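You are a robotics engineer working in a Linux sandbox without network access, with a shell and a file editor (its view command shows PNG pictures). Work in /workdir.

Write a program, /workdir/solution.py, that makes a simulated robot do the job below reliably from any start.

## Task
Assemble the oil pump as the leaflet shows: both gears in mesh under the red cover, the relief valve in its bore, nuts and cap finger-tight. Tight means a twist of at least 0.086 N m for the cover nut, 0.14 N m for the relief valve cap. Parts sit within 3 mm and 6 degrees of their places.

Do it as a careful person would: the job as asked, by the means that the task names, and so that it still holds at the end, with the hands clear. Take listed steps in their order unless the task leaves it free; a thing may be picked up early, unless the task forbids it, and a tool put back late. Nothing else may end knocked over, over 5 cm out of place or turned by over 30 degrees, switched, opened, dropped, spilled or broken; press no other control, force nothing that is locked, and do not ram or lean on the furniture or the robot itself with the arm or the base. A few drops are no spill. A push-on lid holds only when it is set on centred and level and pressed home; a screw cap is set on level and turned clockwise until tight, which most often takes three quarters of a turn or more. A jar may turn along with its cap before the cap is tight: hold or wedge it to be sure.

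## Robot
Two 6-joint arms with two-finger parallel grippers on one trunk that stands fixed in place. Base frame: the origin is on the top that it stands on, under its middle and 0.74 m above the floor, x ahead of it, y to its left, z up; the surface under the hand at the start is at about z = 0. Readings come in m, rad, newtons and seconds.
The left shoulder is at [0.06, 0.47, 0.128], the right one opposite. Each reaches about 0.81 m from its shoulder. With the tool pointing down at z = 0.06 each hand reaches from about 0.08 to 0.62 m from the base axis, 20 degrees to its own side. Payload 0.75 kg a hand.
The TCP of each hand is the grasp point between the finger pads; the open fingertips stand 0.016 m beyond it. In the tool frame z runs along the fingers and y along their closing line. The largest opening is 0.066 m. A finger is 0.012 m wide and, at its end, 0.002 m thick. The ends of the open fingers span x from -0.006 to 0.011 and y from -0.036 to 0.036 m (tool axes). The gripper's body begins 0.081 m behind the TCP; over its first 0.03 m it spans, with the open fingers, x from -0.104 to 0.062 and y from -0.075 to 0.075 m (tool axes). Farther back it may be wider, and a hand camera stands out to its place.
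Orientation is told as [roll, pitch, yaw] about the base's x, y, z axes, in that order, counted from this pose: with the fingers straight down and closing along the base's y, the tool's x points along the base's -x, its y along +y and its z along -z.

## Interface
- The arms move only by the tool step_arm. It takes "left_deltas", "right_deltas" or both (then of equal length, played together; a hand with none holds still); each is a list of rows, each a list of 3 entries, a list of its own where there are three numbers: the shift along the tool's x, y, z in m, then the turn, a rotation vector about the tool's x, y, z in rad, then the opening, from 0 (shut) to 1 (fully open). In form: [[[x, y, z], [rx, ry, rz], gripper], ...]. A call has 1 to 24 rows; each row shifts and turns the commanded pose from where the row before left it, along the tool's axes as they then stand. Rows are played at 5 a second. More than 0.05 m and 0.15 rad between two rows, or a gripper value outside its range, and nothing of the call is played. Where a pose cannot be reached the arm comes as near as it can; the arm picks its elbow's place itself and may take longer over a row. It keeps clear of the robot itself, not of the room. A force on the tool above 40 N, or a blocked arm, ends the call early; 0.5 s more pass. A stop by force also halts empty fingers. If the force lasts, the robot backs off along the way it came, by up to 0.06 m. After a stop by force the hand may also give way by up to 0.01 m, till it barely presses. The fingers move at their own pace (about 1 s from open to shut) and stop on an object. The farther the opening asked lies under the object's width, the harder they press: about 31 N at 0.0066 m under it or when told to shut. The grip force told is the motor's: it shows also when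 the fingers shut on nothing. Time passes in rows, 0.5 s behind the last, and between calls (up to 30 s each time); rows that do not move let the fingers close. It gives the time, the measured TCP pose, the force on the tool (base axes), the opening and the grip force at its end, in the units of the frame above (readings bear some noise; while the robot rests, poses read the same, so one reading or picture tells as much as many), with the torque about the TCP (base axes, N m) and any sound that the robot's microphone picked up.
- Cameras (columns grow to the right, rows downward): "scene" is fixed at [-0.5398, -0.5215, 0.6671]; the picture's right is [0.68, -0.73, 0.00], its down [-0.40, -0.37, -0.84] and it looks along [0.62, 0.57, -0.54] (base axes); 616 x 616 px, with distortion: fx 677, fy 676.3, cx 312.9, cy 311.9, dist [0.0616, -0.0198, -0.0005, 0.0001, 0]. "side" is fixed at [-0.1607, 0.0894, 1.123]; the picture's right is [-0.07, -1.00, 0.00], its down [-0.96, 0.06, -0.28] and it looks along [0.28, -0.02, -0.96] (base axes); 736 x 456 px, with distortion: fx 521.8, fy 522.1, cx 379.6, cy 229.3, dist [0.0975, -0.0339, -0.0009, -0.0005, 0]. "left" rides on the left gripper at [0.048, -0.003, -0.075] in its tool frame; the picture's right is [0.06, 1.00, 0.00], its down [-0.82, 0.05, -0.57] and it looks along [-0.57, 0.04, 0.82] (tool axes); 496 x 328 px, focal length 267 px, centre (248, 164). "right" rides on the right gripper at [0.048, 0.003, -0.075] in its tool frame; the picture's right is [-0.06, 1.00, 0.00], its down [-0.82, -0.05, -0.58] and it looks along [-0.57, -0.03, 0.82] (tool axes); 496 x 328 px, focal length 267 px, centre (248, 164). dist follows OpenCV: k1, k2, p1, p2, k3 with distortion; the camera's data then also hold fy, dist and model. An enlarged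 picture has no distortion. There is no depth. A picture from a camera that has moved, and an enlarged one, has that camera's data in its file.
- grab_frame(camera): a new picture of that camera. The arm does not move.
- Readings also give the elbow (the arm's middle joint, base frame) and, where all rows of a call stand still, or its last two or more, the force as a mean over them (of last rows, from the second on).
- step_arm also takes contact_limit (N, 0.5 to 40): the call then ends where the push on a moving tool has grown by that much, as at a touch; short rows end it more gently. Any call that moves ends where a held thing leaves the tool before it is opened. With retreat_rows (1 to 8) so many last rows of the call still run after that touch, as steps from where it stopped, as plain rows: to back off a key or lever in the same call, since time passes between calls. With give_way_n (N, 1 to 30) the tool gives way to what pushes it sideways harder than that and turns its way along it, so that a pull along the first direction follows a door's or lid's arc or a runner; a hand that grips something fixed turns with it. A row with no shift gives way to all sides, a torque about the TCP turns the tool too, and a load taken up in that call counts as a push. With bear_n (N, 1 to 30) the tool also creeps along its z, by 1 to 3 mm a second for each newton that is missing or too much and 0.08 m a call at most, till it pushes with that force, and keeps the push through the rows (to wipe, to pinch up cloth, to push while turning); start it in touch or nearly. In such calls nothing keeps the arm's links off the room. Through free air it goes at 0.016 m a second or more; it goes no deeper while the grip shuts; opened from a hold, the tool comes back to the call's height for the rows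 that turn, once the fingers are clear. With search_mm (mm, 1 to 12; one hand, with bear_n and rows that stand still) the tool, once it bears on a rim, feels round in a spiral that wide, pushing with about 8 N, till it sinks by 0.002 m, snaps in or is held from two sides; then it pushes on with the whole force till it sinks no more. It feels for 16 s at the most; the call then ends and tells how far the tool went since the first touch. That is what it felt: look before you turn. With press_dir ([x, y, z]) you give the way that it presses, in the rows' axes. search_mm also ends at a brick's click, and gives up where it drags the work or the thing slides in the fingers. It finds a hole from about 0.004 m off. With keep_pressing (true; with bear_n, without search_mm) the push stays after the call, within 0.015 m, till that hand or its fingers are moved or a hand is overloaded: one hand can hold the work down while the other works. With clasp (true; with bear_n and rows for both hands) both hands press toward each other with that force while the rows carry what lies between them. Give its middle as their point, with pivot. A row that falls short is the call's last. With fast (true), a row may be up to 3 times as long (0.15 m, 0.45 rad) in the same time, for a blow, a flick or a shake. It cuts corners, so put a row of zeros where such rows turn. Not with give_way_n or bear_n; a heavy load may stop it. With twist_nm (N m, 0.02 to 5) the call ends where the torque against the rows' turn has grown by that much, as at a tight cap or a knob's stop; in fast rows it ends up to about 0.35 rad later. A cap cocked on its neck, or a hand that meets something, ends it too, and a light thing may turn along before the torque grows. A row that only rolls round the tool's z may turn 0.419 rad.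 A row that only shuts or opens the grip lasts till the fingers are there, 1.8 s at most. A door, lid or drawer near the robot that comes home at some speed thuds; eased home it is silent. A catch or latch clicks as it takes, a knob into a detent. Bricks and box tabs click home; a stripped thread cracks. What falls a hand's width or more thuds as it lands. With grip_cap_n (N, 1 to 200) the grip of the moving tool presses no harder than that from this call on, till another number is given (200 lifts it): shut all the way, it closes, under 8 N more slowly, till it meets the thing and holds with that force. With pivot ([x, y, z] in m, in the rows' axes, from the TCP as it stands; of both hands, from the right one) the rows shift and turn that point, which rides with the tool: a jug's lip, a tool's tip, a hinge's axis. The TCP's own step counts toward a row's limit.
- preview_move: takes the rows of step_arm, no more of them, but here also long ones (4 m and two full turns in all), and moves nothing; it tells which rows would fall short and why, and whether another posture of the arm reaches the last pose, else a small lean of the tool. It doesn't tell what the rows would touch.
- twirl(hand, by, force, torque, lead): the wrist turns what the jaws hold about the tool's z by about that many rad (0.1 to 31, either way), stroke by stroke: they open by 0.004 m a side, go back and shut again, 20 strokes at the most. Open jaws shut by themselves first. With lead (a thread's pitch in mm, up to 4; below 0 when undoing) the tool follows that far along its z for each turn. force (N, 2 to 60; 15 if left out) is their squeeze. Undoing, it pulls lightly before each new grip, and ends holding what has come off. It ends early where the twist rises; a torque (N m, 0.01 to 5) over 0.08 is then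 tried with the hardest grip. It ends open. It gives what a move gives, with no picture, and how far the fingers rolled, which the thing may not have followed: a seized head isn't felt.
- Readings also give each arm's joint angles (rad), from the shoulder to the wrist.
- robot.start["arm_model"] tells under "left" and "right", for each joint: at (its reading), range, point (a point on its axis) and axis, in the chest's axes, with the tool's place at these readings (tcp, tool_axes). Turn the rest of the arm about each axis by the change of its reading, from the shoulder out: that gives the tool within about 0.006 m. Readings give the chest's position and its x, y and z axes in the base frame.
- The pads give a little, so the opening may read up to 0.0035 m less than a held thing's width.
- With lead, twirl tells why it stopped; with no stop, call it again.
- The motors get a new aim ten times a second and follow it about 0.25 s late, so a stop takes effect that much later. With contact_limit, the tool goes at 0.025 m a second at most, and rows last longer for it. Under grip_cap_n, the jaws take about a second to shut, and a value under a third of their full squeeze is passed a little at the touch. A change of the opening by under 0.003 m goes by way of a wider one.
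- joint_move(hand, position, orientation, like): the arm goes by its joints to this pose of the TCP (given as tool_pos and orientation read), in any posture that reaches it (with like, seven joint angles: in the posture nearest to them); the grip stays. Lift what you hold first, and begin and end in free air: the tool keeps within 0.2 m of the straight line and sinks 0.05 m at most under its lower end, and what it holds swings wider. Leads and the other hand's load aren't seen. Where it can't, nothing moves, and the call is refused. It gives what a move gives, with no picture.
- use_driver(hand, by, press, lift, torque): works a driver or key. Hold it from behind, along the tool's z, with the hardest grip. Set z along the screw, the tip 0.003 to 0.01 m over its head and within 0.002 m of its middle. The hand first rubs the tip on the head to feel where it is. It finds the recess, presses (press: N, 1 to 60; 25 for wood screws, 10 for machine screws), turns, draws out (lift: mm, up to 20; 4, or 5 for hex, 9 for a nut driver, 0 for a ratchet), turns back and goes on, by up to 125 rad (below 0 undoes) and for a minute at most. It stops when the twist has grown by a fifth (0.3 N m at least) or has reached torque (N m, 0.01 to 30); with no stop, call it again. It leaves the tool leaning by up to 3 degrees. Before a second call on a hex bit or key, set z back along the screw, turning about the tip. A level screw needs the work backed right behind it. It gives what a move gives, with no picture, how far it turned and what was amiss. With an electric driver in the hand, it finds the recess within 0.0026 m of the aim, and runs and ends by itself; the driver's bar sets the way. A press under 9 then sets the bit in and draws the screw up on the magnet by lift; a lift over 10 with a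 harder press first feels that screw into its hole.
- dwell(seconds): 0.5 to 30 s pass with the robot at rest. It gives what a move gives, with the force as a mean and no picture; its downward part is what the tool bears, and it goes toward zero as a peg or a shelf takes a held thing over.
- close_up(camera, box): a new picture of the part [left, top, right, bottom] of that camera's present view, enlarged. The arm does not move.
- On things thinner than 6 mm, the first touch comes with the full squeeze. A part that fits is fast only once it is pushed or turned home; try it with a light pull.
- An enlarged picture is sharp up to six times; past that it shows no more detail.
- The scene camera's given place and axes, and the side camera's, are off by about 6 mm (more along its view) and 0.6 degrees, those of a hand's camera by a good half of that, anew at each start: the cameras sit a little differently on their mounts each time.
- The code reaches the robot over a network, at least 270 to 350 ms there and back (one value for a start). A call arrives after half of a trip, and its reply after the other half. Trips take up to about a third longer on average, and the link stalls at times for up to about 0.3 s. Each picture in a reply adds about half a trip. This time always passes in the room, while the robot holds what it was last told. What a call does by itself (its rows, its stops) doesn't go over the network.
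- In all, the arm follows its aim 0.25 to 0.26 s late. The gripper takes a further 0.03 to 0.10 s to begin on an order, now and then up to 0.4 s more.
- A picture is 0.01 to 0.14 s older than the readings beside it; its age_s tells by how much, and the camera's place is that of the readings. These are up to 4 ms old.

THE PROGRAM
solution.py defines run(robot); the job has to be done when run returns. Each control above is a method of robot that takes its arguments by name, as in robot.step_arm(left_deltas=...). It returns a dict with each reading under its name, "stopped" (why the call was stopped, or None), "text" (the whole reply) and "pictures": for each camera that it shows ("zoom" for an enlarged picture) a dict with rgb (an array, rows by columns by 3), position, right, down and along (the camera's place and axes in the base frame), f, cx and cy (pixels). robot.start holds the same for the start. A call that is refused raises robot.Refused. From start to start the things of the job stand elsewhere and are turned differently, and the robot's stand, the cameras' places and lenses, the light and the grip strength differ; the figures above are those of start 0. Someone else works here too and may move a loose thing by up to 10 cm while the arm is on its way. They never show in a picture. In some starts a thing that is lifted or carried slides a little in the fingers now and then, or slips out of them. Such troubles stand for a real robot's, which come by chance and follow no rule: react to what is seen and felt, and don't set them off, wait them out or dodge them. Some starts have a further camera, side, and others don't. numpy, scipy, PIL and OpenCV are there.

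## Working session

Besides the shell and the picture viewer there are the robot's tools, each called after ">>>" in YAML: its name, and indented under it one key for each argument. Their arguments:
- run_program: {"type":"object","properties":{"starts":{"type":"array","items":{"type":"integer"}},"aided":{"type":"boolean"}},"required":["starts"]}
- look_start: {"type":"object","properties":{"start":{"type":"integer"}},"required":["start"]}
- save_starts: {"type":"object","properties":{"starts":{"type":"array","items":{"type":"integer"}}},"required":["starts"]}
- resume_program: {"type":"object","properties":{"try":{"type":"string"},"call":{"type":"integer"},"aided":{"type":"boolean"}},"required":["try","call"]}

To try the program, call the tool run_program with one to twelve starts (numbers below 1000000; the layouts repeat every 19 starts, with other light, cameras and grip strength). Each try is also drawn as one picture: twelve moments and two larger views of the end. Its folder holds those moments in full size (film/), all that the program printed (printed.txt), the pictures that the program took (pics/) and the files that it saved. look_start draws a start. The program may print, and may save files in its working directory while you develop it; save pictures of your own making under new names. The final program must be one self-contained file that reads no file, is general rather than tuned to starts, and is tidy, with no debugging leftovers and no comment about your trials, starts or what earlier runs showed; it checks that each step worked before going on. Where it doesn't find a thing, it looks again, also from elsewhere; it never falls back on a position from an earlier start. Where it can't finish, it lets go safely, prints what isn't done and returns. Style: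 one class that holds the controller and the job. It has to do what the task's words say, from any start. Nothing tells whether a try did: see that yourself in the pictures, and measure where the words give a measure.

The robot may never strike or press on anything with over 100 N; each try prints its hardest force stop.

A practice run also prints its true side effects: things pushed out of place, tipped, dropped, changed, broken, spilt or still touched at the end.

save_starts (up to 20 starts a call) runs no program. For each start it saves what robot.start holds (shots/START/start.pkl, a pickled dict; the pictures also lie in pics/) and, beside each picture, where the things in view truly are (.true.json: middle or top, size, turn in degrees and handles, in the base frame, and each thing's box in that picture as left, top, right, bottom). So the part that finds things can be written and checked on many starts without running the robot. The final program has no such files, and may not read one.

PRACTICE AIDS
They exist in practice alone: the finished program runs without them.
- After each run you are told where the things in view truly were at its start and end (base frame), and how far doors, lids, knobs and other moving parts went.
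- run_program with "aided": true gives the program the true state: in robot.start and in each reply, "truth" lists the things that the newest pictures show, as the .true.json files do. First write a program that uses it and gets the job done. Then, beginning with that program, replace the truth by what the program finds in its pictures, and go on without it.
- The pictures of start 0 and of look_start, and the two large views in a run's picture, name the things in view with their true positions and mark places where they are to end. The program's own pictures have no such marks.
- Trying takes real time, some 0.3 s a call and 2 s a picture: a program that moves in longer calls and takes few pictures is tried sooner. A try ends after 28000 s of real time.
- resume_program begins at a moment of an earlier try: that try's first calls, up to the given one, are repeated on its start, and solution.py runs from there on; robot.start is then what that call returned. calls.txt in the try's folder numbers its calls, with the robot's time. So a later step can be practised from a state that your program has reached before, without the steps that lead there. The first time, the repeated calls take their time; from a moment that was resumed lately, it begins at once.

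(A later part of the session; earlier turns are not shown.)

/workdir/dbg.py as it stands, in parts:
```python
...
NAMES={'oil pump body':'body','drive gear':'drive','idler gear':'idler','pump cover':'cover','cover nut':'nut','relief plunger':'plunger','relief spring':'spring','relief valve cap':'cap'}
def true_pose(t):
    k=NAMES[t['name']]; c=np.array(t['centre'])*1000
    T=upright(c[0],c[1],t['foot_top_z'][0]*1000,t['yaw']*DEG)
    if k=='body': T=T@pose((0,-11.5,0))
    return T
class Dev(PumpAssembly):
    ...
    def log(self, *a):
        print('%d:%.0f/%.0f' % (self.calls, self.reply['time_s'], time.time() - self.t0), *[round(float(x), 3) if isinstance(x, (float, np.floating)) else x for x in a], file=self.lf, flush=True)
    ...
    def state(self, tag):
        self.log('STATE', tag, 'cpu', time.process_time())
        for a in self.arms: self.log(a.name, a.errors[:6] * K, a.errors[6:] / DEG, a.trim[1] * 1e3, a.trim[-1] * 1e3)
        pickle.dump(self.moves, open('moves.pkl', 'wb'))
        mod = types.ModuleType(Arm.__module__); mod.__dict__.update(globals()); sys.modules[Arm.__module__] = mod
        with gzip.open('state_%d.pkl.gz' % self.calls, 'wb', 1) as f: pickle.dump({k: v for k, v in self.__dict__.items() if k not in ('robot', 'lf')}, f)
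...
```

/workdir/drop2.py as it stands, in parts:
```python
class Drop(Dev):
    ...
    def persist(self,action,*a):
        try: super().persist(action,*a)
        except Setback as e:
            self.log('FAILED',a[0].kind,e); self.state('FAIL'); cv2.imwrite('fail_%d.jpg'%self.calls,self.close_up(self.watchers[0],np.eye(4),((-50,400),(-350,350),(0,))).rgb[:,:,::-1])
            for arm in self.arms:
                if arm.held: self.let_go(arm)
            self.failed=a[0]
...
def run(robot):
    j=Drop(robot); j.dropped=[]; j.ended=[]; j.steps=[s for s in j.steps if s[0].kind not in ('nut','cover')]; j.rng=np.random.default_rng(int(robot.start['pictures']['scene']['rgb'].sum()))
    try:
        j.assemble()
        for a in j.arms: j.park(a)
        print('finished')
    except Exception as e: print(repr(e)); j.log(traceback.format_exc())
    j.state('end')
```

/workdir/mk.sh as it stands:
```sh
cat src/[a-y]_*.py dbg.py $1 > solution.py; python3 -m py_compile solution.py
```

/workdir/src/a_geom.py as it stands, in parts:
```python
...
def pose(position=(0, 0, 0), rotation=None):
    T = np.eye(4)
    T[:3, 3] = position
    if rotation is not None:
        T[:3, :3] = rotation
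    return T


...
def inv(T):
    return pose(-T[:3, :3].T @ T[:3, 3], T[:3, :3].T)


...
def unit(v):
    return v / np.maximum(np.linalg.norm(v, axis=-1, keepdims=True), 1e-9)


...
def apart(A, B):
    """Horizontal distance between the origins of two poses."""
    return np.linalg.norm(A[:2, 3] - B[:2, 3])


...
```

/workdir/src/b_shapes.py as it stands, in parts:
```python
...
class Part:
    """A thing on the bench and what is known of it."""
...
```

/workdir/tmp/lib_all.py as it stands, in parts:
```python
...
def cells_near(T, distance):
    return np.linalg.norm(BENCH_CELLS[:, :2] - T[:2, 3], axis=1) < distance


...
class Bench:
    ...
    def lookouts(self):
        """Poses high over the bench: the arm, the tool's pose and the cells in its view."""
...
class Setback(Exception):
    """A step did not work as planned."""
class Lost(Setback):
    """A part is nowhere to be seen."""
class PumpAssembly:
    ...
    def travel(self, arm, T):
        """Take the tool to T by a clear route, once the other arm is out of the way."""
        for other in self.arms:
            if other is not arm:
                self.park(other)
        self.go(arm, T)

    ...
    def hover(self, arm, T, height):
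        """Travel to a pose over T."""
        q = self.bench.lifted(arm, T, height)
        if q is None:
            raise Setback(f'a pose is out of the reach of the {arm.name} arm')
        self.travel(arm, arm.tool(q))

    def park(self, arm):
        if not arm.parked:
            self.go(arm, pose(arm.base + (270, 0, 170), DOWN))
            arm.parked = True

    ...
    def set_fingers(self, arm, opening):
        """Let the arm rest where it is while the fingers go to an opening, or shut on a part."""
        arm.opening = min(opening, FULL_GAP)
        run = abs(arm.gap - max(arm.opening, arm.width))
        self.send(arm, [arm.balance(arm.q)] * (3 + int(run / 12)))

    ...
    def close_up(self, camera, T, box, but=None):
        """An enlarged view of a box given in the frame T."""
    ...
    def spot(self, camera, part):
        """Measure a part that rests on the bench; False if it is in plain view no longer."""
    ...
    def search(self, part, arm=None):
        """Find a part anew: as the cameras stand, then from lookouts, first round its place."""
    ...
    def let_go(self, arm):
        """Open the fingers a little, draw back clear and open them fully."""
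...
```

```bash
cd /workdir && a=$(grep -n "DONE drive" runs/039_start156/log.txt | cut -d: -f1); sed -n "$((a+3)),$((a+32))p" runs/039_start156/log.txt | cut -c1-200; echo; a=$(grep -n "INDUCED idler" runs/039_start158/log.txt | cut -d: -f1); sed -n "$a,$((a+62))p" runs/039_start158/log.txt | cut -c1-170; grep "TRUE drive\|onbody_drive" runs/039_start158/log.txt | tail -5
```

```text
82:152/197 PLAN idler left 0.0 lean 0.0 direct False
83:161/203 travel right 4 [ 330. -470.  170.] [ 1.54  0.12  0.78 -0.06 -0.14  0.04]
84:163/205 travel left 4 [292.89 397.6  110.4 ] [-0.16  0.37  0.99 -0.19  0.02  0.07]
85:163/206 #37 look_idler share 0.758 590 T [296.13 396.6    0.09] yaw 28.2 tilt 0.0 lm 8
87:167/208 settle 2 [-0.59  0.   -0.57 -0.08 -0.02  0.03]
88:167/210 #38 look_idler share 0.707 564 T [296.   396.88  -0.03] yaw 28.4 tilt 0.0 lm 8
95:179/222 settle 7 [-0.85 -0.11 -2.07  0.18  0.39  0.01]
96:180/223 SETBACK the left arm was stopped: stopped in row 2 (left hand): the force on the tool passed its limit at 40 N (the readings are from after the stop); the commanded pose is now the measured
99:185/227 PLAN idler left 0.0 lean 0.0 direct False
99:185/227 ANCHOR left [ 2.37 14.48  1.8   3.41 -7.73  0.  ]
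101:189/230 travel left 4 [298.93 397.42 110.35] [ 0.8  -1.78 -0.17 -0.09 -0.09 -0.32]
102:189/231     TRUE idler [298. 398.   0.] -116.0 0
102:189/231 #39 look_idler share 0.774 539 T [296.93 396.32   0.07] yaw 28.5 tilt 0.0 lm 8
103:192/232 settle 1 [ 0.54  0.86  2.13 -0.01 -0.15 -0.29]
104:192/233 #40 look_idler share 0.746 535 T [296.65 396.91   0.05] yaw 28.8 tilt 0.0 lm 8
110:201/245 settle 6 [-0.19  0.93 -0.94  0.34  0.12 -0.15]
111:203/247 gap 12.2 force 33.0
112:203/247     TRUE idler [299. 398.   0.] -115.0 1
112:203/247 hold change [-1.41 -0.19  0.13  0.72 -0.4  -0.35] gap 12.2
112:203/247 #41 held_idler share 0.686 458 T [298.08 396.99  -0.07] yaw 29.1 tilt 0.8 lm None
114:205/251     TRUE idler [296. 399.  23.] -116.0 1
114:205/251 hold change [-0.13  0.24  0.16 -0.3  -0.02  0.03] gap 12.2
114:205/251 #42 held_idler share 0.781 457 T [295.01 398.76  22.8 ] yaw 28.8 tilt 0.2 lm None
114:205/251 PUT DOWN idler 0 [140.  -0.   0.]
116:210/256 INDUCED idler 39.803 [316.36 341.99  90.23] 0.0
116:210/256 SETBACK induced drop
119:216/261 SEARCH idler
120:216/262     TRUE idler [275. 371.  -6.] -41.0 90
121:216/264 #43 found_idler share 0.724 290 T [256.98 351.16  20.81] yaw 139.4 tilt 91.6 lm None
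121:216/264 found by left [0.26 0.73 0.96 2.22]

103:189/249 INDUCED idler 85.373 [211.77  47.9  129.08] 0.0
103:189/249 SETBACK induced drop
106:195/252 SEARCH idler
107:195/253     TRUE idler [273.  38. -16.] -95.0 134
108:195/257 #43 found_idler share 0.726 598 T [290.5   28.96   4.66] yaw -120.4 tilt 45.9 lm None
108:195/257 found by right [0.32 0.73 0.99 2.36]
108:195/257 PLAN idler left 27.5 lean 15.0 direct True
108:195/257 ANCHOR right [ 0.13  0.02 -1.7  -1.02 -2.61  3.41]
111:208/269 travel right 4 [ 330. -470.  170.] [ 2.08  0.01  0.95 -0.   -0.31 -0.46]
113:218/275 travel left 4 [233.49  56.97  93.28] [-0.37  0.85  0.23 -0.09 -0.16 -0.4 ]
114:218/276 #44 look_idler share 0.791 613 T [290.27  27.21   4.41] yaw -120.8 tilt 45.3 lm None
115:220/277 settle 1 [ 0.27  1.34 -0.18  0.21 -0.11 -0.02]
116:220/278 #45 look_idler share 0.774 597 T [289.62  27.32   4.2 ] yaw -120.9 tilt 44.8 lm None
118:224/281 settle 2 [ 0.08  0.44 -1.23  0.17  0.19  0.07]
119:225/283 gap 12.2 force 32.7
120:225/284     TRUE idler [273.  37. -16.] -94.0 135
120:225/288 hold change [ 0.42 -0.3   1.11  1.18  0.07  0.91] gap 12.2
120:225/288 #46 held_idler share 0.67 476 T [290.58  27.14   3.47] yaw -121.1 tilt 44.9 lm None
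122:231/295     TRUE idler [266.  42.   4.] -94.0 135
122:231/295 hold change [ 0.29 -0.05  0.16  0.13  0.56  0.22] gap 12.2
122:231/295 #47 held_idler share 0.706 480 T [283.81  31.94  23.34] yaw -121.2 tilt 45.1 lm None
127:242/306     TRUE body [ 144.5 -112.     0. ] 90.0 0
127:242/306     TRUE idler [144. -91.  26.] -58.0 90
127:242/306 #48 look_body share 0.81 877 T [ 146.22 -113.61   -0.01] yaw 90.3 tilt 0.0 lm 6
128:242/307 on body [ -1.25   2.05   3.67  -1.74  -4.57 -21.75] 0.17
128:242/307 #49 onbody_idler share 0.17 476 T [144.1  -97.37  15.56] yaw -31.8 tilt 4.9 lm None
128:242/308 ANCHOR left [-0.49  5.29  3.02 -2.59 -2.38 -0.18]
131:253/316 travel left 4 [330. 470. 170.] [-0.5  -0.29 -1.01  0.09 -0.12 -0.32]
133:261/321 travel right 4 [148.22 -98.27 100.89] [ 1.91 -0.32 -0.38 -0.15 -0.49  0.01]
134:261/323 #50 look_body share 0.775 1040 T [ 146.41 -113.3     0.15] yaw 90.4 tilt 0.0 lm 6
135:261/324 on body [-0.62  2.39 -2.05 -0.95  0.35  9.55] 0.267
135:261/324 #51 onbody_idler share 0.267 465 T [143.91 -96.43  10.  ] yaw -0.4 tilt 1.0 lm None
136:265/326 travel right 4 [149.25 -96.31 101.05] [ 2.1  -0.21  0.38  0.04 -0.59  0.19]
137:265/327 #52 look_body share 0.759 762 T [ 146.45 -112.98    0.07] yaw 90.4 tilt 0.0 lm 6
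138:265/328 on body [-2.83 -0.35  3.19 -0.38 -6.53  2.2 ] 0.193
138:265/328 #53 onbody_idler share 0.193 574 T [146.69 -98.3   15.16] yaw -7.6 tilt 6.5 lm None
138:265/328 SETBACK the idler is not on its seat
138:265/328 PLAN idler right 0.0 lean 0.0 direct True
139:269/330 travel right 4 [147.63 -98.19 122.36] [ 1.09 -0.26 -0.08 -0.18 -0.58  0.17]
140:269/332 #54 lost_idler share 0.366 383 T [ 130.34 -133.84   10.96] yaw 6.1 tilt 7.8 lm None
140:269/332 SEARCH idler
158:303/380 travel right 4 [ 330. -470.  170.] [ 1.96  0.48  3.56  0.15 -0.99 -0.01]
160:309/383 travel left 4 [125.99  95.77 230.  ] [-0.72 -0.98  0.02 -0.12 -0.03 -0.07]
161:309/385 #55 look_body share 0.705 1162 T [ 146.77 -114.03   -0.12] yaw 90.4 tilt 0.0 lm 6
184:352/451 travel left 4 [330. 470. 170.] [-0.23  0.33  1.8  -0.15 -0.24  0.2 ]
186:359/455 travel right 4 [ 277.96 -158.72  230.  ] [-0.77  0.21  1.68  0.   -0.15  0.17]
187:359/456 #56 look_body share 0.762 1296 T [ 146.81 -112.63   -0.04] yaw 90.5 tilt 0.0 lm 6
188:359/458 #57 look_cap share 0.884 482 T [232.91 -26.13  -0.44] yaw 44.5 tilt 0.0 lm 8
189:359/459 #58 look_nut share 0.898 421 T [ 112.28 -211.31   -0.18] yaw 1.7 tilt 0.0 lm 4
190:359/460 #59 look_spring share 0.812 351 T [ 107.72 -251.78    0.02] yaw 0.7 tilt 0.0 lm 5
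209:395/516 travel right 4 [ 330. -470.  170.] [ 0.84 -0.22  1.91  0.26 -0.42  0.06]
211:403/521 travel left 4 [107.75 199.18 230.  ] [ 0.19 -0.65  0.55 -0.47 -0.15  0.1 ]
212:403/521 #60 look_cover share 0.831 608 T [ 97.57 265.66   0.17] yaw -115.2 tilt 0.0 lm 0
230:434/571 travel left 4 [330. 470. 170.] [-0.4   1.17  0.32  0.05  0.27 -0.17]
231:440/574 travel right 4 [ 217.73 -244.73  230.  ] [-0.17  1.6  -3.41 -0.66  0.02  0.21]
247:468/625 travel right 4 [ 330. -470.  170.] [ 0.43  0.28  3.02  0.14 -0.39  0.35]
248:474/629 travel left 4 [107.75 199.18 230.  ] [-0.1  -0.84  0.69  0.03  0.11  0.17]
249:474/630 #61 look_cap share 0.835 484 T [232.56 -27.57  -0.53] yaw 44.1 tilt 0.0 lm 8
268:508/681 travel left 4 [438.55 436.88 230.  ] [ 0.23  0.74 -1.88 -0.21  0.19 -0.08]
270:513/685 travel left 4 [330. 470. 170.] [ 0.83 -0.73  0.38 -0.   -0.28  0.25]
272:520/689 travel right 4 [ 217.73 -244.73  230.  ] [ 0.39  0.43 -1.63 -0.31  0.09 -0.  ]
273:520/690 #62 look_cap share 0.795 449 T [232.1  -26.44  -0.42] yaw 44.5 tilt 0.0 lm 8
274:520/691 #63 look_nut share 0.911 416 T [  23.43 -314.63   -0.17] yaw 57.6 tilt 0.0 lm 3
75:146/200     TRUE drive [87. 51. 24.] -175.0 1
77:150/207     TRUE drive [ 145. -131.   58.] -121.0 1
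80:153/211     TRUE drive [ 145. -129.   38.] -119.0 0
91:168/229     TRUE drive [ 144. -130.   12.] -116.0 0
92:168/230 #38 onbody_drive share 0.824 597 T [ 147.6  -130.99   13.46] yaw 64.7 tilt 0.4 lm None
```

```bash
cd /workdir && sed -n '/^class View/,$p' src/c_*.py | grep -v '#DBG$'; sed -n '/^def body_shape/,/^def gear_shape/p' src/b_shapes.py; grep -n "^DECK_Z\|^POCKET\|^STUD\|^TEETH\|DECK_Z,\|^[A-Z_, ]* = " src/b_shapes.py
```

```text
class View:
    """An undistorted picture, its camera's pose T, and what may hide things in it."""
    BINS = 12

    def __init__(self, picture, T, blockers=()):
        self.rgb = np.ascontiguousarray(picture['rgb'])
        self.f = picture['f']
        self.centre = np.array([picture['cx'], picture['cy']]) - 0.5
        self.size = np.array(self.rgb.shape[1::-1])
        self.T = T
        self.blockers = list(blockers)
        self.cache = {}

    def moved(self, T):
        """The same view, told in another frame."""
        other = copy.copy(self)
        other.T, other.blockers = T @ self.T, [(blocker, T @ at) for blocker, at in self.blockers]
        return other

    def project(self, points):
        local = apply(inv(self.T), points)
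        return local[..., :2] / np.maximum(local[..., 2:], 1) * self.f + self.centre

    def rays(self, pixels):
        flat = (np.asarray(pixels, float) - self.centre) / self.f
        return unit(np.concatenate([flat, np.ones_like(flat[..., :1])], -1)) @ self.T[:3, :3].T

    def on_plane(self, pixels, z):
        rays = self.rays(pixels)
        return self.T[:3, 3] + rays * (z - self.T[2, 3]) / np.minimum(rays[..., 2:], -1e-3)

    def scale(self, point):
        """Pixels per millimetre at a point."""
        return self.f / max((point - self.T[:3, 3]) @ self.T[:3, 2], 1)

    def gradients(self, shrink=1.0):
        """Colour gradients along the columns and the rows, relative to the brightness nearby."""
        if shrink not in self.cache:
            image = self.rgb.astype(np.float32)
            if shrink > 1:
                image = cv2.resize(image, None, fx=1 / shrink, fy=1 / shrink,
                                   interpolation=cv2.INTER_AREA)
            image = cv2.GaussianBlur(image, (0, 0), 0.9 if shrink == 1 else 0.7)
            grey = image.mean(2)
            gain = 12.5 / (cv2.GaussianBlur(grey, (0, 0), 8)[..., None] + 30)
            image += image - grey[..., None]
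            self.cache[shrink] = [cv2.Sobel(image, -1, *d) * gain for d in ((1, 0), (0, 1))]
        return self.cache[shrink]

    def edge_maps(self, shrink):
        """For each direction of an edge's normal, how well such an edge fits near each pixel."""
        if ('maps', shrink) not in self.cache:
            gx, gy = self.gradients(shrink)
            xx, yy, xy = (gx * gx).mean(2), (gy * gy).mean(2), (gx * gy).mean(2)
            power, twice = np.hypot(xx - yy, 2 * xy), np.arctan2(2 * xy, xx - yy)
            maps = []
            for k in range(self.BINS):
                aligned = np.maximum(np.cos(twice - 2 * np.pi * k / self.BINS), 0) ** 3
                fit = cv2.GaussianBlur(np.float32(power / (power + 3) * aligned), (0, 0), 0.8)
                maps.append(fit - 0.5 * cv2.blur(fit, (13, 13)))
            self.cache['maps', shrink] = maps
        return self.cache['maps', shrink]

    def open_to(self, points):
        """Which points lie in the picture and behind none of the blockers."""
        pixels = self.project(points)
        seen = ((pixels > 2) & (pixels < self.size - 3)).all(1)
        for blocker, T in self.blockers:
            back = inv(T)
            seen[seen] = ~blocker.hides(apply(back, points[seen]), apply(back, self.T[:3, 3]))
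        return seen

    def outline(self, shape, T):
        """The visible edge samples of a shape at T: indices, points, pixels, normals."""
        eye = apply(inv(T), self.T[:3, 3])
        points, tangents, radii = shape.edges[:, :3], shape.edges[:, 3:6], shape.edges[:, 6:]
        across = np.cross(tangents, unit(eye - points))
        points = points + radii * unit(across)
        seen = self.open_to(apply(T, points)) & (np.linalg.norm(across, axis=1) > 0.25)
        seen[seen] = ~shape.hides(points[seen], eye)
        placed = apply(T, points[seen])
        pixels = self.project(placed)
        along = unit(self.project(apply(T, points[seen] + 0.05 * tangents[seen])) - pixels)
        return np.flatnonzero(seen), placed, pixels, along[:, ::-1] * (1, -1)

    def edges_near(self, pixels, normals, span, keep=4):
        """Offsets along the normals, and strengths, of the best edges within span pixels."""
        shrink = float(max(1, int(span / 12)))
        steps = np.arange(-np.ceil(span / shrink) - 1, np.ceil(span / shrink) + 2)
        grid = (pixels[:, None] + 0.5) / shrink - 0.5 + normals[:, None] * steps[:, None]
        gx, gy = (cv2.remap(g, grid.astype(np.float32), None, cv2.INTER_LINEAR)
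                  for g in self.gradients(shrink))
        nx, ny = normals[:, 0, None, None], normals[:, 1, None, None]
        level = np.sqrt(((gx * nx + gy * ny) ** 2).mean(2))
        skew = np.sqrt(((gx * ny - gy * nx) ** 2).mean(2))[:, 1:-1]
        before, here, after = level[:, :-2], level[:, 1:-1], level[:, 2:]
        peak = (here > before) & (here >= after)
        strength = np.where(peak, np.maximum(here - 1.2 * skew - 0.3, 0), 0)
        offset = steps[1:-1] + 0.5 * (after - before) / np.maximum(2 * here - before - after, 1e-6)
        best = np.argsort(-strength, axis=1)[:, :keep]
        strength = np.take_along_axis(strength, best, 1)
        offset = np.where(strength > 0, np.take_along_axis(offset, best, 1), 0)
        return offset * shrink, strength / (strength + 2)

    def slopes(self, points, normals, origin):
        """Pixels that edge samples move along their normals per step of their pose."""
        local = apply(inv(self.T), points)
        by_point = np.c_[normals, -(normals * local[:, :2]).sum(1) / local[:, 2]]
        by_point = (by_point * self.f / local[:, 2:]) @ self.T[:3, :3].T
        return np.c_[by_point, np.cross(points - origin, by_point)]

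    def slide(self, shape, T, span, grain):
        """Slide the outline by up to span mm over the picture: best score and pixel shift."""
        scale = self.scale(apply(T, EZ * shape.height / 2))
        shrink = max(1.0, round(scale * grain * 2) / 2)
        _, _, pixels, normals = self.outline(shape, T)
        if len(pixels) < 20:
            return 0.0, np.zeros(2)
        some = slice(None, None, 1 + len(pixels) // 300)
        n = int(span * scale / shrink) + 1
        key = 'padded', shrink, n
        if key not in self.cache:
            self.cache[key] = [np.pad(m, n + 1) for m in self.edge_maps(shrink)]
        directions = np.arctan2(normals[some, 1], normals[some, 0])
        bins = np.round(directions / np.pi * self.BINS).astype(int)
        total = np.zeros((2 * n + 1, 2 * n + 1), np.float32)
        for (u, v), k in zip(((pixels[some] + 0.5) / shrink).astype(int) + 1, bins):
            total += self.cache[key][k % self.BINS][v:v + 2 * n + 1, u:u + 2 * n + 1]
        _, best, _, at = cv2.minMaxLoc(total)
        return best / len(bins), (np.array(at) - n) * shrink


class Match:
    """A fitted pose, the share of its visible edges that were found, and their number."""

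    def __init__(self, T, share=0.0, count=0, information=None):
        self.T, self.share, self.count, self.information = T, share, count, information


def refine(shape, T, views, slack, spans=(2.5, 1.2, 0.6, 0.4), anchor=None):
    """Draw a pose onto the pictures' edges; slack is its leeway about the anchor pose."""
    anchor = T if anchor is None else anchor
    stiffness = np.diag(1 / np.square(slack))
    for span in spans:
        found = []
        for view in views:
            _, points, pixels, normals = view.outline(shape, T)
            if len(points) >= 10:
                reach = max(span * view.scale(points.mean(0)), 2.5)
                offsets, strengths = view.edges_near(pixels, normals, reach)
                slopes = view.slopes(points, normals, T[:3, 3])
                found.append((slopes / reach, offsets / reach, strengths))
        if not found:
            return Match(T)
        slopes, offsets, strengths = (np.vstack(column) for column in zip(*found))
        pull, step = between(T, anchor), np.zeros(6)
        for width in (0.7, 0.5, 0.4, 0.3, 0.25, 0.25, 0.25):
            misfit = offsets - (slopes @ step)[:, None]
            weights = strengths * np.exp(-0.5 * (misfit / width) ** 2)
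            weights /= (weights.sum(1, keepdims=True) + 0.15) * 8 * width ** 2
            information = slopes.T @ (slopes * weights.sum(1, keepdims=True))
            step = np.linalg.solve(information + stiffness,
                                   slopes.T @ (weights * offsets).sum(1) + stiffness @ pull)
        T = nudged(T, step)
    hits = ((np.abs(misfit) < 0.5) & (strengths > 0.15)).any(1)
    return Match(T, hits.mean(), len(hits), information)


def locate(view, shape, T, span, turn, depth=0.0):
    """Find a shape within span mm, turn rad about its own z and depth mm in height of T."""
    turn, step = min(turn, shape.period / 2), min(2.4 / shape.reach, 0.17)
    middle, eye = apply(T, EZ * shape.height / 2), view.T[:3, 3]
    tries = []
    for k in range(-round(turn / step), round(turn / step) + 1):
        for level in range(-round(depth / 8), round(depth / 8) + 1):
            guess = raised(T @ upright(0, 0, 0, k * step), 8 * level)
            tries.append((*view.slide(shape, guess, span, 0.9 if shape.reach > 30 else 0.5), guess))
    matches = []
    for _, shift, guess in sorted(tries, key=lambda t: -t[0])[:2]:
        swing = rot(np.cross(unit(middle - eye), view.rays(view.project(middle) + shift)))
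        guess = pose(eye - swing @ eye, swing) @ guess
        spans = (3, 2, 1.2, 0.6, 0.4, 0.3)[shape.reach < 30:]
        matches.append(refine(shape, guess, [view], [10, 10, 10, 0.1, 0.1, 0.1], spans))
    return max(matches, key=lambda match: match.share)


def right_way_round(view, shape, match):
    """A match, or the one half a turn from it where that is clearly better."""
    if shape.period < 2 * np.pi:
        return match
    turned = locate(view, shape, match.T @ upright(0, 0, 0, np.pi), 2, 0)
    return turned if turned.share > match.share + 0.07 else match


def body_shape():
    s = Shape('grey', 70, 2 * np.pi, 1.6)
    feet = [(x, y) for x in (54.2, -54.2) for y in (22.2, -22.2)]
    flange = [hull(ring(17 - less, 0, TOWER_Y), *[ring(10 - less, *f) for f in feet])
              for less in (1, 2.5)]
    s.fill(flange[0], 0, 7)
    s.loop(flange[1], 4.5, 2.7)
    s.fill(HOUSING, 0, DECK_Z)
    s.loop(HOUSING, DECK_Z)
    s.fill(np.array([[-13, -40], [13, -40], [11, TOWER_Y], [-11, TOWER_Y]]), 0, 36)
    for foot in feet:
        s.bore(ring(4.2, *foot), 0)
        s.loop(ring(4.4, *foot), 7.4)
    for side in (1, -1):
        def own_half(points):
            return points[:, 0] * side > 0
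        x = side * POCKET_X
        for radius, z, floor in ((22.3, DECK_Z, DECK_Z - 1.5), (21.5, DECK_Z - 1.5, POCKET_Z),
                                 (7.9, POCKET_Z, POCKET_Z - 2), (7.0, POCKET_Z - 2.3, 8)):
            s.bore(ring(radius, x), floor)
            s.loop(ring(radius, x), z, keep=own_half)
        s.rod(9.8, 12, DECK_Z - 3, side * STUD_X)
    s.rod(15.1, 12, SHOULDER_Z - 3, 0, TOWER_Y)
    s.spacing = 0.7
    for x in (STUD_X, -STUD_X):
        s.fill(ring(3.9, x), 0, STUD_Z - 1)
        s.fill(ring(3.2, x), 0, STUD_Z)
        s.rod(3.9, DECK_Z, STUD_Z - 2, x)
        s.loop(ring(3.9, x), DECK_Z)
        s.loop(ring(3.2, x), STUD_Z)
    s.rod(11, SHOULDER_Z + 1, TOWER_Z - 2, 0, TOWER_Y)
    for radius, z in ((14.6, SHOULDER_Z), (11, TOWER_Z - 2), (9.8, TOWER_Z)):
        s.fill(ring(radius, 0, TOWER_Y), 0, z)
        s.loop(ring(radius, 0, TOWER_Y), z)
    s.bore(ring(7.3, 0, TOWER_Y), 30)
    s.loop(ring(7.3, 0, TOWER_Y), TOWER_Z)
    return s


def gear_shape(drive):
23:    CELL = 0.25
102:POCKET_X, STUD_X, TOWER_Y = 17.5, 49.0, 50.0
103:DECK_Z, POCKET_Z, STUD_Z, SHOULDER_Z, TOWER_Z = 48.0, 26.0, 77.0, 47.3, 58.0
104:TEETH_Z0, TEETH_Z1, COVER_Z = 14.1, 35.6, 14.0
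105:HOUSING = hull(*[ring(r, s * x) for r, x in ((28.25, POCKET_X), (9, STUD_X)) for s in (1, -1)])
125:        for radius, z, floor in ((22.3, DECK_Z, DECK_Z - 1.5), (21.5, DECK_Z - 1.5, POCKET_Z),
135:        s.rod(3.9, DECK_Z, STUD_Z - 2, x)
252:SHAPES = {'body': body_shape(), 'drive': gear_shape(True), 'idler': gear_shape(False),
256:GEARS = 'drive', 'idler'
258:RESTS = {'drive': (0, 44, 90, 112), 'idler': (0, 44, 90), 'plunger': (0, 90), 'spring': (0, 90),
283:        T = upright(0, 0, 0, yaw) @ pose(rotation=rot(EX * tilt * DEG))
```

View /workdir/runs/039_start158/v055_look_body.jpg

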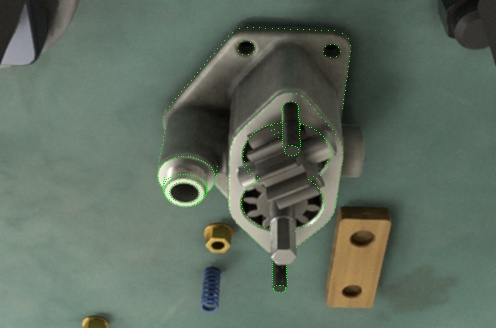

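```bash
cd /workdir && cat > drop3.py <<'E'
class Drop(Dev):
    def screw(self,part,seat): return True
    def truth(self,part):
        r=self.robot.grab_frame(camera=self.watchers[0].name); self.calls+=1
        c=[t for t in r['truth'] if NAMES.get(t['name'])==part.kind]
        c=[t for t in c if not any(p is not part and p.kind==part.kind and p.T is not None and apart(p.T,true_pose(t))<7 for p in self.bench.parts)]
        return min(c,key=lambda t:apart(true_pose(t),self.body.T),default=None)
    def insert(self,arm,seat,engage,enough):
        part=arm.held
        if len(self.fitted)<self.first or self.dropped.count(part)>=2: return super().insert(arm,seat,engage,enough)
        self.dropped.append(part); T=self.body.T@seat@inv(arm.hold)
        way=unit((part.source[:3,3]-T[:3,3])*(1,1,0))*self.rng.uniform(3,25)+self.rng.normal(0,4,3)*(1,1,0)
        self.hover(arm,pose(way)@T,engage+self.rng.uniform(30,50))
        self.set_fingers(arm,arm.width+6); self.let_go(arm)
        box=self.body.box+(-25,25); views=[self.close_up(arm,self.body.T,box,part)]
        part.T=None; self.park(arm); t=self.truth(part); self.log('INDUCED',part.kind,way,t and (t['centre'],t['yaw'],t['tilt'],t['foot_top_z']))
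        self.spot(self.watchers[0],self.body)
        if t is None or apart(true_pose(t),self.body.T)<75:
            views+=[self.close_up(c,self.body.T,box) for c in self.watchers]
            L=self.bench.lookouts(); w=cells_near(self.body.T,80)*1.0
            for _ in range(2):
                a,T,c=max(L,key=lambda l:w[l[2]].sum()-apart(l[1],self.body.T)/20); self.travel(a,T); self.spot(a,self.body); views.append(self.close_up(a,self.body.T,box))
                L=[l for l in L if l[1][:3,0]@T[:3,0]<.1]
            for v in views: v.cache={}
            self.case=self.bench.parts.index(part),t,views; self.state('CASE %s'%part.kind); self.case=None
            if t is None or t['centre'][2]>0.012+(0.012 if part.shape.reach>12 else 0) and (t['tilt']>8 or apart(true_pose(t),self.body.T@seat)>4):
                self.spoilt=True
            elif apart(true_pose(t),self.body.T@seat)<4:
                part.T=self.body.T@seat; self.log('FELL IN'); return
        if self.spoilt: raise Lost('left')
        self.search(part); raise Setback('induced')
    def assemble(self):
        self.persist(self.survey)
        for part,seat,engage in self.steps:
            try:
                self.persist(self.fit,part,seat,engage); self.body.shape.riders += ((part.shape, part.seat),)
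            except Setback as e:
                self.log('FAILED',part.kind,e); self.spoilt=True; part=Part(part.kind); part.seat=seat
            self.fitted.append(part)
def run(robot):
    j=Drop(robot); j.dropped=[]; j.spoilt=False; j.rng=np.random.default_rng(int(robot.start['pictures']['scene']['rgb'].sum())); j.first=j.rng.choice([0,1,1,2,3,3,5,5]); j.log('FIRST',j.first)
    del j.steps[4]
    try:
        j.assemble()
        for a in j.arms: j.park(a)
        print('finished')
    except Exception as e: print(repr(e)); j.log(traceback.format_exc())
E
sh mk.sh drop3.py
```

```text
(no output)
```

>>> run_program:
  starts: [171,173,174,175,176,177,178,182,183,184,185,187]
  aided: true

```text
start 171: the program ran to its end; ended at 497 s after 239 calls; force stops 0; side effects: none; picture: runs/040_start171/film.png
truly, at the start (base frame, m): oil pump body middle [0.149, -0.045, 0.039], turned 102.0 degrees; drive gear middle [0.022, 0.153, 0.035], turned -53.0 degrees; idler gear middle [0.085, 0.231, 0.025], turned 46.0 degrees; pump cover middle [0.136, 0.121, 0.013], turned -46.0 degrees; relief plunger middle [0.048, -0.053, 0.018], turned 72.0 degrees; relief spring middle [0.148, -0.169, 0.014], turned 110.0 degrees; cover nut middle [0.16, -0.221, 0.006], turned 169.0 degrees; cover nut middle [0.317, -0.23, 0.006], turned -13.0 degrees; relief valve cap middle [0.047, -0.245, 0.017], turned 1.0 degrees; duct tape middle [0.5, -0.45, 0.024], turned -78.0 degrees; leaflet middle [0.423, 0.072, 0.133], turned -98.0 degrees
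truly, at the end (base frame, m): oil pump body middle [0.149, -0.045, 0.039], turned 102.0 degrees; drive gear middle [0.164, -0.061, 0.047], turned 162.0 degrees; idler gear middle [0.157, -0.026, 0.051], turned 50.0 degrees; pump cover middle [0.159, -0.025, 0.092], turned 103.0 degrees; relief plunger middle [0.082, -0.065, 0.007], turned -137.0 degrees; relief spring middle [0.18, -0.176, 0.006], turned -46.0 degrees; cover nut middle [0.16, -0.221, 0.006], turned 169.0 degrees; cover nut middle [0.156, -0.01, 0.11], turned -65.0 degrees; relief valve cap middle [0.011, -0.101, 0.014], turned 51.0 degrees; duct tape middle [0.5, -0.45, 0.024], turned -78.0 degrees; leaflet middle [0.423, 0.072, 0.133], turned -98.0 degrees
finished

start 173: the program ran to its end; ended at 577 s after 279 calls; force stops 0; side effects: none; picture: runs/040_start173/film.png
truly, at the start (base frame, m): oil pump body middle [0.203, -0.011, 0.039], turned 114.0 degrees; drive gear middle [0.118, -0.195, 0.035], turned -60.0 degrees; idler gear middle [0.182, 0.279, 0.025], turned -38.0 degrees; pump cover middle [0.092, 0.167, 0.013], turned -32.0 degrees; relief plunger middle [0.318, -0.403, 0.018], turned -127.0 degrees; relief spring middle [0.215, -0.137, 0.014], turned 153.0 degrees; cover nut middle [0.05, -0.103, 0.006], turned 62.0 degrees; cover nut middle [0.067, -0.255, 0.006], turned -72.0 degrees; relief valve cap middle [0.274, -0.124, 0.017], turned -3.0 degrees; leaflet middle [0.44, -0.085, 0.133], turned -92.0 degrees; duct tape middle [0.5, -0.45, 0.024], turned -78.0 degrees
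truly, at the end (base frame, m): oil pump body middle [0.203, -0.01, 0.039], turned 114.0 degrees; drive gear middle [0.221, -0.022, 0.047], turned -68.0 degrees; idler gear middle [0.207, 0.01, 0.037], turned -45.0 degrees; pump cover middle [0.133, 0.022, 0.036], turned 146.0 degrees; relief plunger middle [0.061, 0.0, 0.007], turned -90.0 degrees; relief spring middle [0.179, -0.047, 0.022], turned 156.0 degrees; cover nut middle [0.129, -0.084, 0.008], turned 11.0 degrees; cover nut middle [0.067, -0.255, 0.006], turned -72.0 degrees; relief valve cap middle [0.05, -0.048, 0.017], turned -152.0 degrees; duct tape middle [0.5, -0.45, 0.024], turned -78.0 degrees; leaflet middle [0.44, -0.085, 0.133], turned -92.0 degrees
finished

start 174: the program ran to its end; ended at 795 s after 409 calls; force stops 0; side effects: oil spring on the floor; picture: runs/040_start174/film.png
truly, at the start (base frame, m): oil pump body middle [0.094, -0.198, 0.039], turned 147.0 degrees; drive gear middle [0.085, -0.016, 0.035], turned 67.0 degrees; idler gear middle [0.236, 0.399, 0.025], turned 71.0 degrees; pump cover middle [0.129, 0.204, 0.013], turned 170.0 degrees; relief plunger middle [0.272, -0.032, 0.018], turned 49.0 degrees; relief spring middle [0.143, -0.085, 0.014], turned -3.0 degrees; cover nut middle [0.119, -0.362, 0.006], turned 52.0 degrees; cover nut middle [0.39, -0.204, 0.006], turned 2.0 degrees; relief valve cap middle [0.235, 0.025, 0.017], turned -41.0 degrees; leaflet middle [0.447, 0.059, 0.133], turned -80.0 degrees; duct tape middle [0.5, -0.35, 0.024], turned -78.0 degrees
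truly, at the end (base frame, m): oil pump body middle [0.094, -0.198, 0.039], turned 147.0 degrees; drive gear middle [0.115, -0.197, 0.047], turned 178.0 degrees; pump cover middle [0.1, -0.188, 0.061], turned 147.0 degrees; relief plunger middle [0.074, -0.23, 0.052], turned 67.0 degrees; relief spring middle [-0.359, -0.62, -0.734], turned 76.0 degrees; cover nut middle [0.059, -0.162, 0.075], turned -28.0 degrees; cover nut middle [0.39, -0.204, 0.006], turned 2.0 degrees; relief valve cap middle [0.114, -0.351, 0.014], turned -49.0 degrees; duct tape middle [0.5, -0.35, 0.024], turned -78.0 degrees; leaflet middle [0.447, 0.059, 0.133], turned -80.0 degrees
finished

start 175: the program ran to its end; ended at 863 s after 420 calls; force stops 0; side effects: none; picture: runs/040_start175/film.png
truly, at the start (base frame, m): oil pump body middle [0.152, -0.289, 0.039], turned -172.0 degrees; drive gear middle [0.159, 0.113, 0.035], turned 33.0 degrees; idler gear middle [0.297, 0.398, 0.025], turned -116.0 degrees; pump cover middle [0.053, 0.256, 0.013], turned 173.0 degrees; relief plunger middle [0.112, 0.061, 0.018], turned -175.0 degrees; relief spring middle [0.302, -0.248, 0.014], turned -60.0 degrees; cover nut middle [0.006, -0.136, 0.006], turned 123.0 degrees; cover nut middle [0.214, -0.011, 0.006], turned 26.0 degrees; relief valve cap middle [0.13, -0.073, 0.017], turned 128.0 degrees; leaflet middle [0.435, 0.082, 0.133], turned -108.0 degrees; duct tape middle [0.5, -0.35, 0.024], turned -78.0 degrees
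truly, at the end (base frame, m): oil pump body middle [0.152, -0.289, 0.039], turned -172.0 degrees; drive gear middle [0.167, -0.275, 0.047], turned -37.0 degrees; pump cover middle [0.149, -0.277, 0.061], turned -172.0 degrees; relief plunger middle [0.036, -0.39, 0.007], turned -145.0 degrees; relief spring middle [0.26, -0.293, 0.006], turned 119.0 degrees; cover nut middle [0.006, -0.136, 0.006], turned 123.0 degrees; cover nut middle [0.102, -0.284, 0.075], turned 143.0 degrees; relief valve cap middle [0.294, -0.314, 0.014], turned -17.0 degrees; duct tape middle [0.5, -0.35, 0.024], turned -78.0 degrees; leaflet middle [0.435, 0.082, 0.133], turned -108.0 degrees
finished

start 176: the program ran to its end; ended at 3284 s after 1952 calls; force stops 0; side effects: none; picture: runs/040_start176/film.png
truly, at the start (base frame, m): oil pump body middle [0.181, 0.042, 0.039], turned -132.0 degrees; drive gear middle [0.188, 0.178, 0.035], turned -6.0 degrees; idler gear middle [0.003, 0.226, 0.025], turned 106.0 degrees; pump cover middle [0.101, 0.254, 0.013], turned 74.0 degrees; relief plunger middle [0.118, -0.206, 0.018], turned 131.0 degrees; relief spring middle [0.033, -0.115, 0.014], turned 91.0 degrees; cover nut middle [0.225, -0.075, 0.006], turned 115.0 degrees; cover nut middle [0.068, -0.33, 0.006], turned 70.0 degrees; relief valve cap middle [0.126, -0.101, 0.017], turned 77.0 degrees; leaflet middle [0.436, 0.095, 0.133], turned -89.0 degrees; duct tape middle [0.5, -0.35, 0.024], turned -78.0 degrees
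truly, at the end (base frame, m): oil pump body middle [0.18, 0.044, 0.039], turned -132.0 degrees; drive gear middle [0.183, 0.064, 0.047], turned -26.0 degrees; pump cover middle [0.172, 0.051, 0.061], turned -132.0 degrees; relief plunger middle [0.148, -0.115, 0.007], turned 154.0 degrees; relief spring middle [0.194, -0.075, 0.006], turned -83.0 degrees; cover nut middle [0.225, -0.075, 0.006], turned 115.0 degrees; cover nut middle [0.139, 0.014, 0.075], turned 4.0 degrees; relief valve cap middle [0.245, -0.043, 0.014], turned -35.0 degrees; duct tape middle [0.5, -0.35, 0.024], turned -78.0 degrees; leaflet middle [0.436, 0.095, 0.133], turned -89.0 degrees
finished

start 177: the program ran to its end; ended at 628 s after 336 calls; force stops 0; side effects: none; picture: runs/040_start177/film.png
truly, at the start (base frame, m): oil pump body middle [0.133, -0.113, 0.039], turned 90.0 degrees; drive gear middle [0.087, 0.053, 0.035], turned -175.0 degrees; idler gear middle [0.219, 0.064, 0.025], turned -129.0 degrees; pump cover middle [0.097, 0.268, 0.013], turned -115.0 degrees; relief plunger middle [0.212, -0.437, 0.018], turned 139.0 degrees; relief spring middle [0.105, -0.251, 0.014], turned 21.0 degrees; cover nut middle [0.021, -0.313, 0.006], turned 177.0 degrees; cover nut middle [0.109, -0.21, 0.006], turned 121.0 degrees; relief valve cap middle [0.231, -0.026, 0.017], turned -76.0 degrees; duct tape middle [0.5, -0.45, 0.024], turned -78.0 degrees; leaflet middle [0.441, 0.007, 0.133], turned -83.0 degrees
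truly, at the end (base frame, m): oil pump body middle [0.125, -0.106, 0.039], turned 85.0 degrees; drive gear middle [0.135, -0.124, 0.047], turned -139.0 degrees; pump cover middle [0.137, -0.106, 0.061], turned 84.0 degrees; relief plunger middle [0.087, -0.102, 0.052], turned 131.0 degrees; relief spring middle [0.099, -0.124, 0.022], turned 30.0 degrees; cover nut middle [0.141, -0.058, 0.075], turned -6.0 degrees; cover nut middle [0.109, -0.21, 0.006], turned 121.0 degrees; relief valve cap middle [0.089, 0.043, 0.014], turned 58.0 degrees; duct tape middle [0.5, -0.45, 0.024], turned -78.0 degrees
finished

start 178: the program ran to its end; ended at 839 s after 430 calls; force stops 0; side effects: none; picture: runs/040_start178/film.png
truly, at the start (base frame, m): oil pump body middle [0.124, 0.108, 0.039], turned -84.0 degrees; drive gear middle [0.103, -0.03, 0.035], turned -17.0 degrees; idler gear middle [0.249, 0.239, 0.025], turned 165.0 degrees; pump cover middle [0.046, 0.316, 0.013], turned -1.0 degrees; relief plunger middle [0.32, -0.282, 0.018], turned -134.0 degrees; relief spring middle [0.297, 0.083, 0.014], turned 173.0 degrees; cover nut middle [0.142, -0.159, 0.006], turned -72.0 degrees; cover nut middle [0.183, -0.017, 0.006], turned 153.0 degrees; relief valve cap middle [0.233, -0.088, 0.017], turned -20.0 degrees; leaflet middle [0.432, 0.009, 0.133], turned -93.0 degrees; duct tape middle [0.5, -0.35, 0.024], turned -78.0 degrees
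truly, at the end (base frame, m): oil pump body middle [0.123, 0.108, 0.039], turned -85.0 degrees; drive gear middle [0.11, 0.124, 0.047], turned -55.0 degrees; pump cover middle [0.112, 0.106, 0.061], turned -85.0 degrees; relief plunger middle [0.148, 0.147, 0.015], turned -159.0 degrees; relief spring middle [0.224, 0.118, 0.006], turned 104.0 degrees; cover nut middle [0.117, 0.058, 0.075], turned 5.0 degrees; cover nut middle [0.183, -0.017, 0.006], turned 153.0 degrees; relief valve cap middle [0.255, -0.001, 0.014], turned 122.0 degrees; duct tape middle [0.5, -0.35, 0.024], turned -78.0 degrees
finished

start 182: the program ran to its end; ended at 571 s after 315 calls; force stops 0; side effects: none; picture: runs/040_start182/film.png
truly, at the start (base frame, m): oil pump body middle [0.203, -0.097, 0.039], turned -161.0 degrees; drive gear middle [0.279, 0.298, 0.035], turned 143.0 degrees; idler gear middle [0.203, 0.023, 0.025], turned 164.0 degrees; pump cover middle [0.04, 0.247, 0.013], turned 92.0 degrees; relief plunger middle [0.107, 0.082, 0.018], turned -33.0 degrees; relief spring middle [0.174, -0.326, 0.014], turned 67.0 degrees; cover nut middle [0.172, -0.228, 0.006], turned 131.0 degrees; cover nut middle [0.096, -0.2, 0.006], turned 173.0 degrees; relief valve cap middle [0.016, -0.151, 0.017], turned 121.0 degrees; leaflet middle [0.444, -0.047, 0.133], turned -104.0 degrees; duct tape middle [0.5, -0.45, 0.024], turned -78.0 degrees
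truly, at the end (base frame, m): oil pump body middle [0.203, -0.097, 0.039], turned -161.0 degrees; drive gear middle [0.215, -0.081, 0.047], turned -40.0 degrees; pump cover middle [0.198, -0.087, 0.061], turned -162.0 degrees; relief plunger middle [0.215, -0.134, 0.052], turned -29.0 degrees; relief spring middle [0.214, -0.134, 0.062], turned 104.0 degrees; cover nut middle [0.172, -0.228, 0.006], turned 131.0 degrees; cover nut middle [0.153, -0.103, 0.075], turned 169.0 degrees; relief valve cap middle [0.198, -0.168, 0.014], turned 91.0 degrees; duct tape middle [0.5, -0.45, 0.024], turned -78.0 degrees; leaflet middle [0.444, -0.047, 0.133], turned -104.0 degrees
finished

start 183: the program ran to its end; ended at 473 s after 222 calls; force stops 0; side effects: none; picture: runs/040_start183/film.png
truly, at the start (base frame, m): oil pump body middle [0.193, 0.005, 0.039], turned 12.0 degrees; drive gear middle [0.279, 0.379, 0.035], turned -128.0 degrees; idler gear middle [0.101, 0.198, 0.025], turned -76.0 degrees; pump cover middle [0.101, 0.289, 0.013], turned 7.0 degrees; relief plunger middle [0.258, 0.131, 0.018], turned -104.0 degrees; relief spring middle [0.041, -0.094, 0.014], turned 72.0 degrees; cover nut middle [-0.003, -0.216, 0.006], turned -84.0 degrees; cover nut middle [0.099, -0.126, 0.006], turned 53.0 degrees; relief valve cap middle [0.275, -0.154, 0.017], turned -123.0 degrees; leaflet middle [0.455, 0.107, 0.133], turned -91.0 degrees; duct tape middle [0.5, -0.35, 0.024], turned -78.0 degrees
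truly, at the end (base frame, m): oil pump body middle [0.193, 0.005, 0.039], turned 12.0 degrees; drive gear middle [0.178, -0.01, 0.047], turned -114.0 degrees; idler gear middle [0.213, -0.002, 0.053], turned -157.0 degrees; pump cover middle [0.183, 0.029, 0.076], turned 12.0 degrees; relief plunger middle [0.228, 0.184, 0.007], turned 18.0 degrees; relief spring middle [0.266, 0.14, 0.006], turned 142.0 degrees; cover nut middle [0.253, -0.15, 0.008], turned 42.0 degrees; cover nut middle [0.099, -0.126, 0.006], turned 53.0 degrees; relief valve cap middle [0.161, 0.072, 0.014], turned -12.0 degrees; duct tape middle [0.5, -0.35, 0.024], turned -78.0 degrees; leaflet middle [0.455, 0.107, 0.133], turned -91.0 degrees
finished

start 184: the program ran to its end; ended at 458 s after 222 calls; force stops 0; side effects: none; picture: runs/040_start184/film.png
truly, at the start (base frame, m): oil pump body middle [0.224, -0.1, 0.039], turned 79.0 degrees; drive gear middle [0.074, -0.065, 0.035], turned 68.0 degrees; idler gear middle [0.267, 0.253, 0.025], turned -91.0 degrees; pump cover middle [0.032, 0.268, 0.013], turned -39.0 degrees; relief plunger middle [0.105, -0.329, 0.018], turned 62.0 degrees; relief spring middle [0.214, -0.339, 0.014], turned -39.0 degrees; cover nut middle [0.265, -0.236, 0.006], turned 64.0 degrees; cover nut middle [0.004, -0.285, 0.006], turned 52.0 degrees; relief valve cap middle [0.111, -0.194, 0.017], turned -174.0 degrees; leaflet middle [0.431, -0.05, 0.133], turned -94.0 degrees; duct tape middle [0.5, -0.45, 0.024], turned -78.0 degrees
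truly, at the end (base frame, m): oil pump body middle [0.224, -0.1, 0.039], turned 79.0 degrees; drive gear middle [0.236, -0.122, 0.057], turned -165.0 degrees; idler gear middle [0.238, -0.081, 0.055], turned -125.0 degrees; pump cover middle [0.214, -0.086, 0.08], turned 93.0 degrees; relief plunger middle [0.15, -0.096, 0.007], turned 53.0 degrees; relief spring middle [0.129, 0.011, 0.006], turned -130.0 degrees; cover nut middle [0.265, -0.236, 0.006], turned 64.0 degrees; cover nut middle [0.302, -0.05, 0.008], turned -61.0 degrees; relief valve cap middle [0.158, -0.191, 0.014], turned -165.0 degrees; duct tape middle [0.5, -0.45, 0.024], turned -78.0 degrees; leaflet middle [0.431, -0.05, 0.133], turned -94.0 degrees
finished

start 185: the program ran to its end; ended at 470 s after 249 calls; force stops 0; side effects: none; picture: runs/040_start185/film.png
truly, at the start (base frame, m): oil pump body middle [0.144, -0.109, 0.039], turned -71.0 degrees; drive gear middle [0.149, 0.015, 0.035], turned 153.0 degrees; idler gear middle [0.252, 0.035, 0.025], turned 119.0 degrees; pump cover middle [0.014, 0.268, 0.013], turned -47.0 degrees; relief plunger middle [0.249, -0.228, 0.018], turned 92.0 degrees; relief spring middle [0.046, -0.32, 0.014], turned 60.0 degrees; cover nut middle [0.17, -0.35, 0.006], turned -70.0 degrees; cover nut middle [0.02, -0.124, 0.006], turned -176.0 degrees; relief valve cap middle [0.153, -0.276, 0.017], turned 54.0 degrees; leaflet middle [0.403, -0.001, 0.133], turned -90.0 degrees; duct tape middle [0.5, -0.45, 0.024], turned -78.0 degrees
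truly, at the end (base frame, m): oil pump body middle [0.144, -0.109, 0.039], turned -71.0 degrees; drive gear middle [0.127, -0.097, 0.047], turned 34.0 degrees; idler gear middle [0.139, -0.13, 0.054], turned 16.0 degrees; pump cover middle [0.162, -0.037, 0.035], turned -86.0 degrees; relief plunger middle [0.186, -0.119, 0.026], turned -173.0 degrees; relief spring middle [0.3, -0.159, 0.006], turned 171.0 degrees; cover nut middle [0.17, -0.35, 0.006], turned -70.0 degrees; cover nut middle [0.173, -0.249, 0.006], turned 16.0 degrees; relief valve cap middle [0.269, -0.207, 0.014], turned -108.0 degrees; duct tape middle [0.5, -0.45, 0.024], turned -78.0 degrees
finished

start 187: the program ran to its end; ended at 500 s after 238 calls; force stops 0; side effects: none; picture: runs/040_start187/film.png
truly, at the start (base frame, m): oil pump body middle [0.147, -0.063, 0.039], turned 174.0 degrees; drive gear middle [0.028, -0.13, 0.035], turned -3.0 degrees; idler gear middle [0.22, -0.378, 0.025], turned 162.0 degrees; pump cover middle [0.217, -0.2, 0.013], turned 15.0 degrees; relief plunger middle [0.289, 0.049, 0.018], turned 157.0 degrees; relief spring middle [0.019, 0.075, 0.014], turned 88.0 degrees; cover nut middle [0.115, 0.102, 0.006], turned -16.0 degrees; cover nut middle [0.174, 0.275, 0.006], turned -115.0 degrees; relief valve cap middle [0.168, 0.148, 0.017], turned 9.0 degrees
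truly, at the end (base frame, m): oil pump body middle [0.147, -0.063, 0.039], turned 174.0 degrees; drive gear middle [0.166, -0.058, 0.059], turned 63.0 degrees; idler gear middle [0.128, -0.048, 0.057], turned -177.0 degrees; pump cover middle [0.123, -0.167, 0.013], turned 131.0 degrees; relief plunger middle [0.303, -0.419, 0.007], turned -75.0 degrees; relief spring middle [0.146, -0.166, 0.02], turned -167.0 degrees; cover nut middle [0.115, 0.102, 0.006], turned -16.0 degrees; cover nut middle [-0.031, 0.043, 0.008], turned -113.0 degrees; relief valve cap middle [0.147, -0.083, 0.064], turned 122.0 degrees; door lever middle [0.511, -0.672, 0.281], turned to -0.0 degrees (shut 0.0, open 40.0)
truly, parts that move: door lever turns from 0 (shut) to 40 (open) degrees: -0 at the start, -0 to -0 on the way, -0 at the end
finished
```

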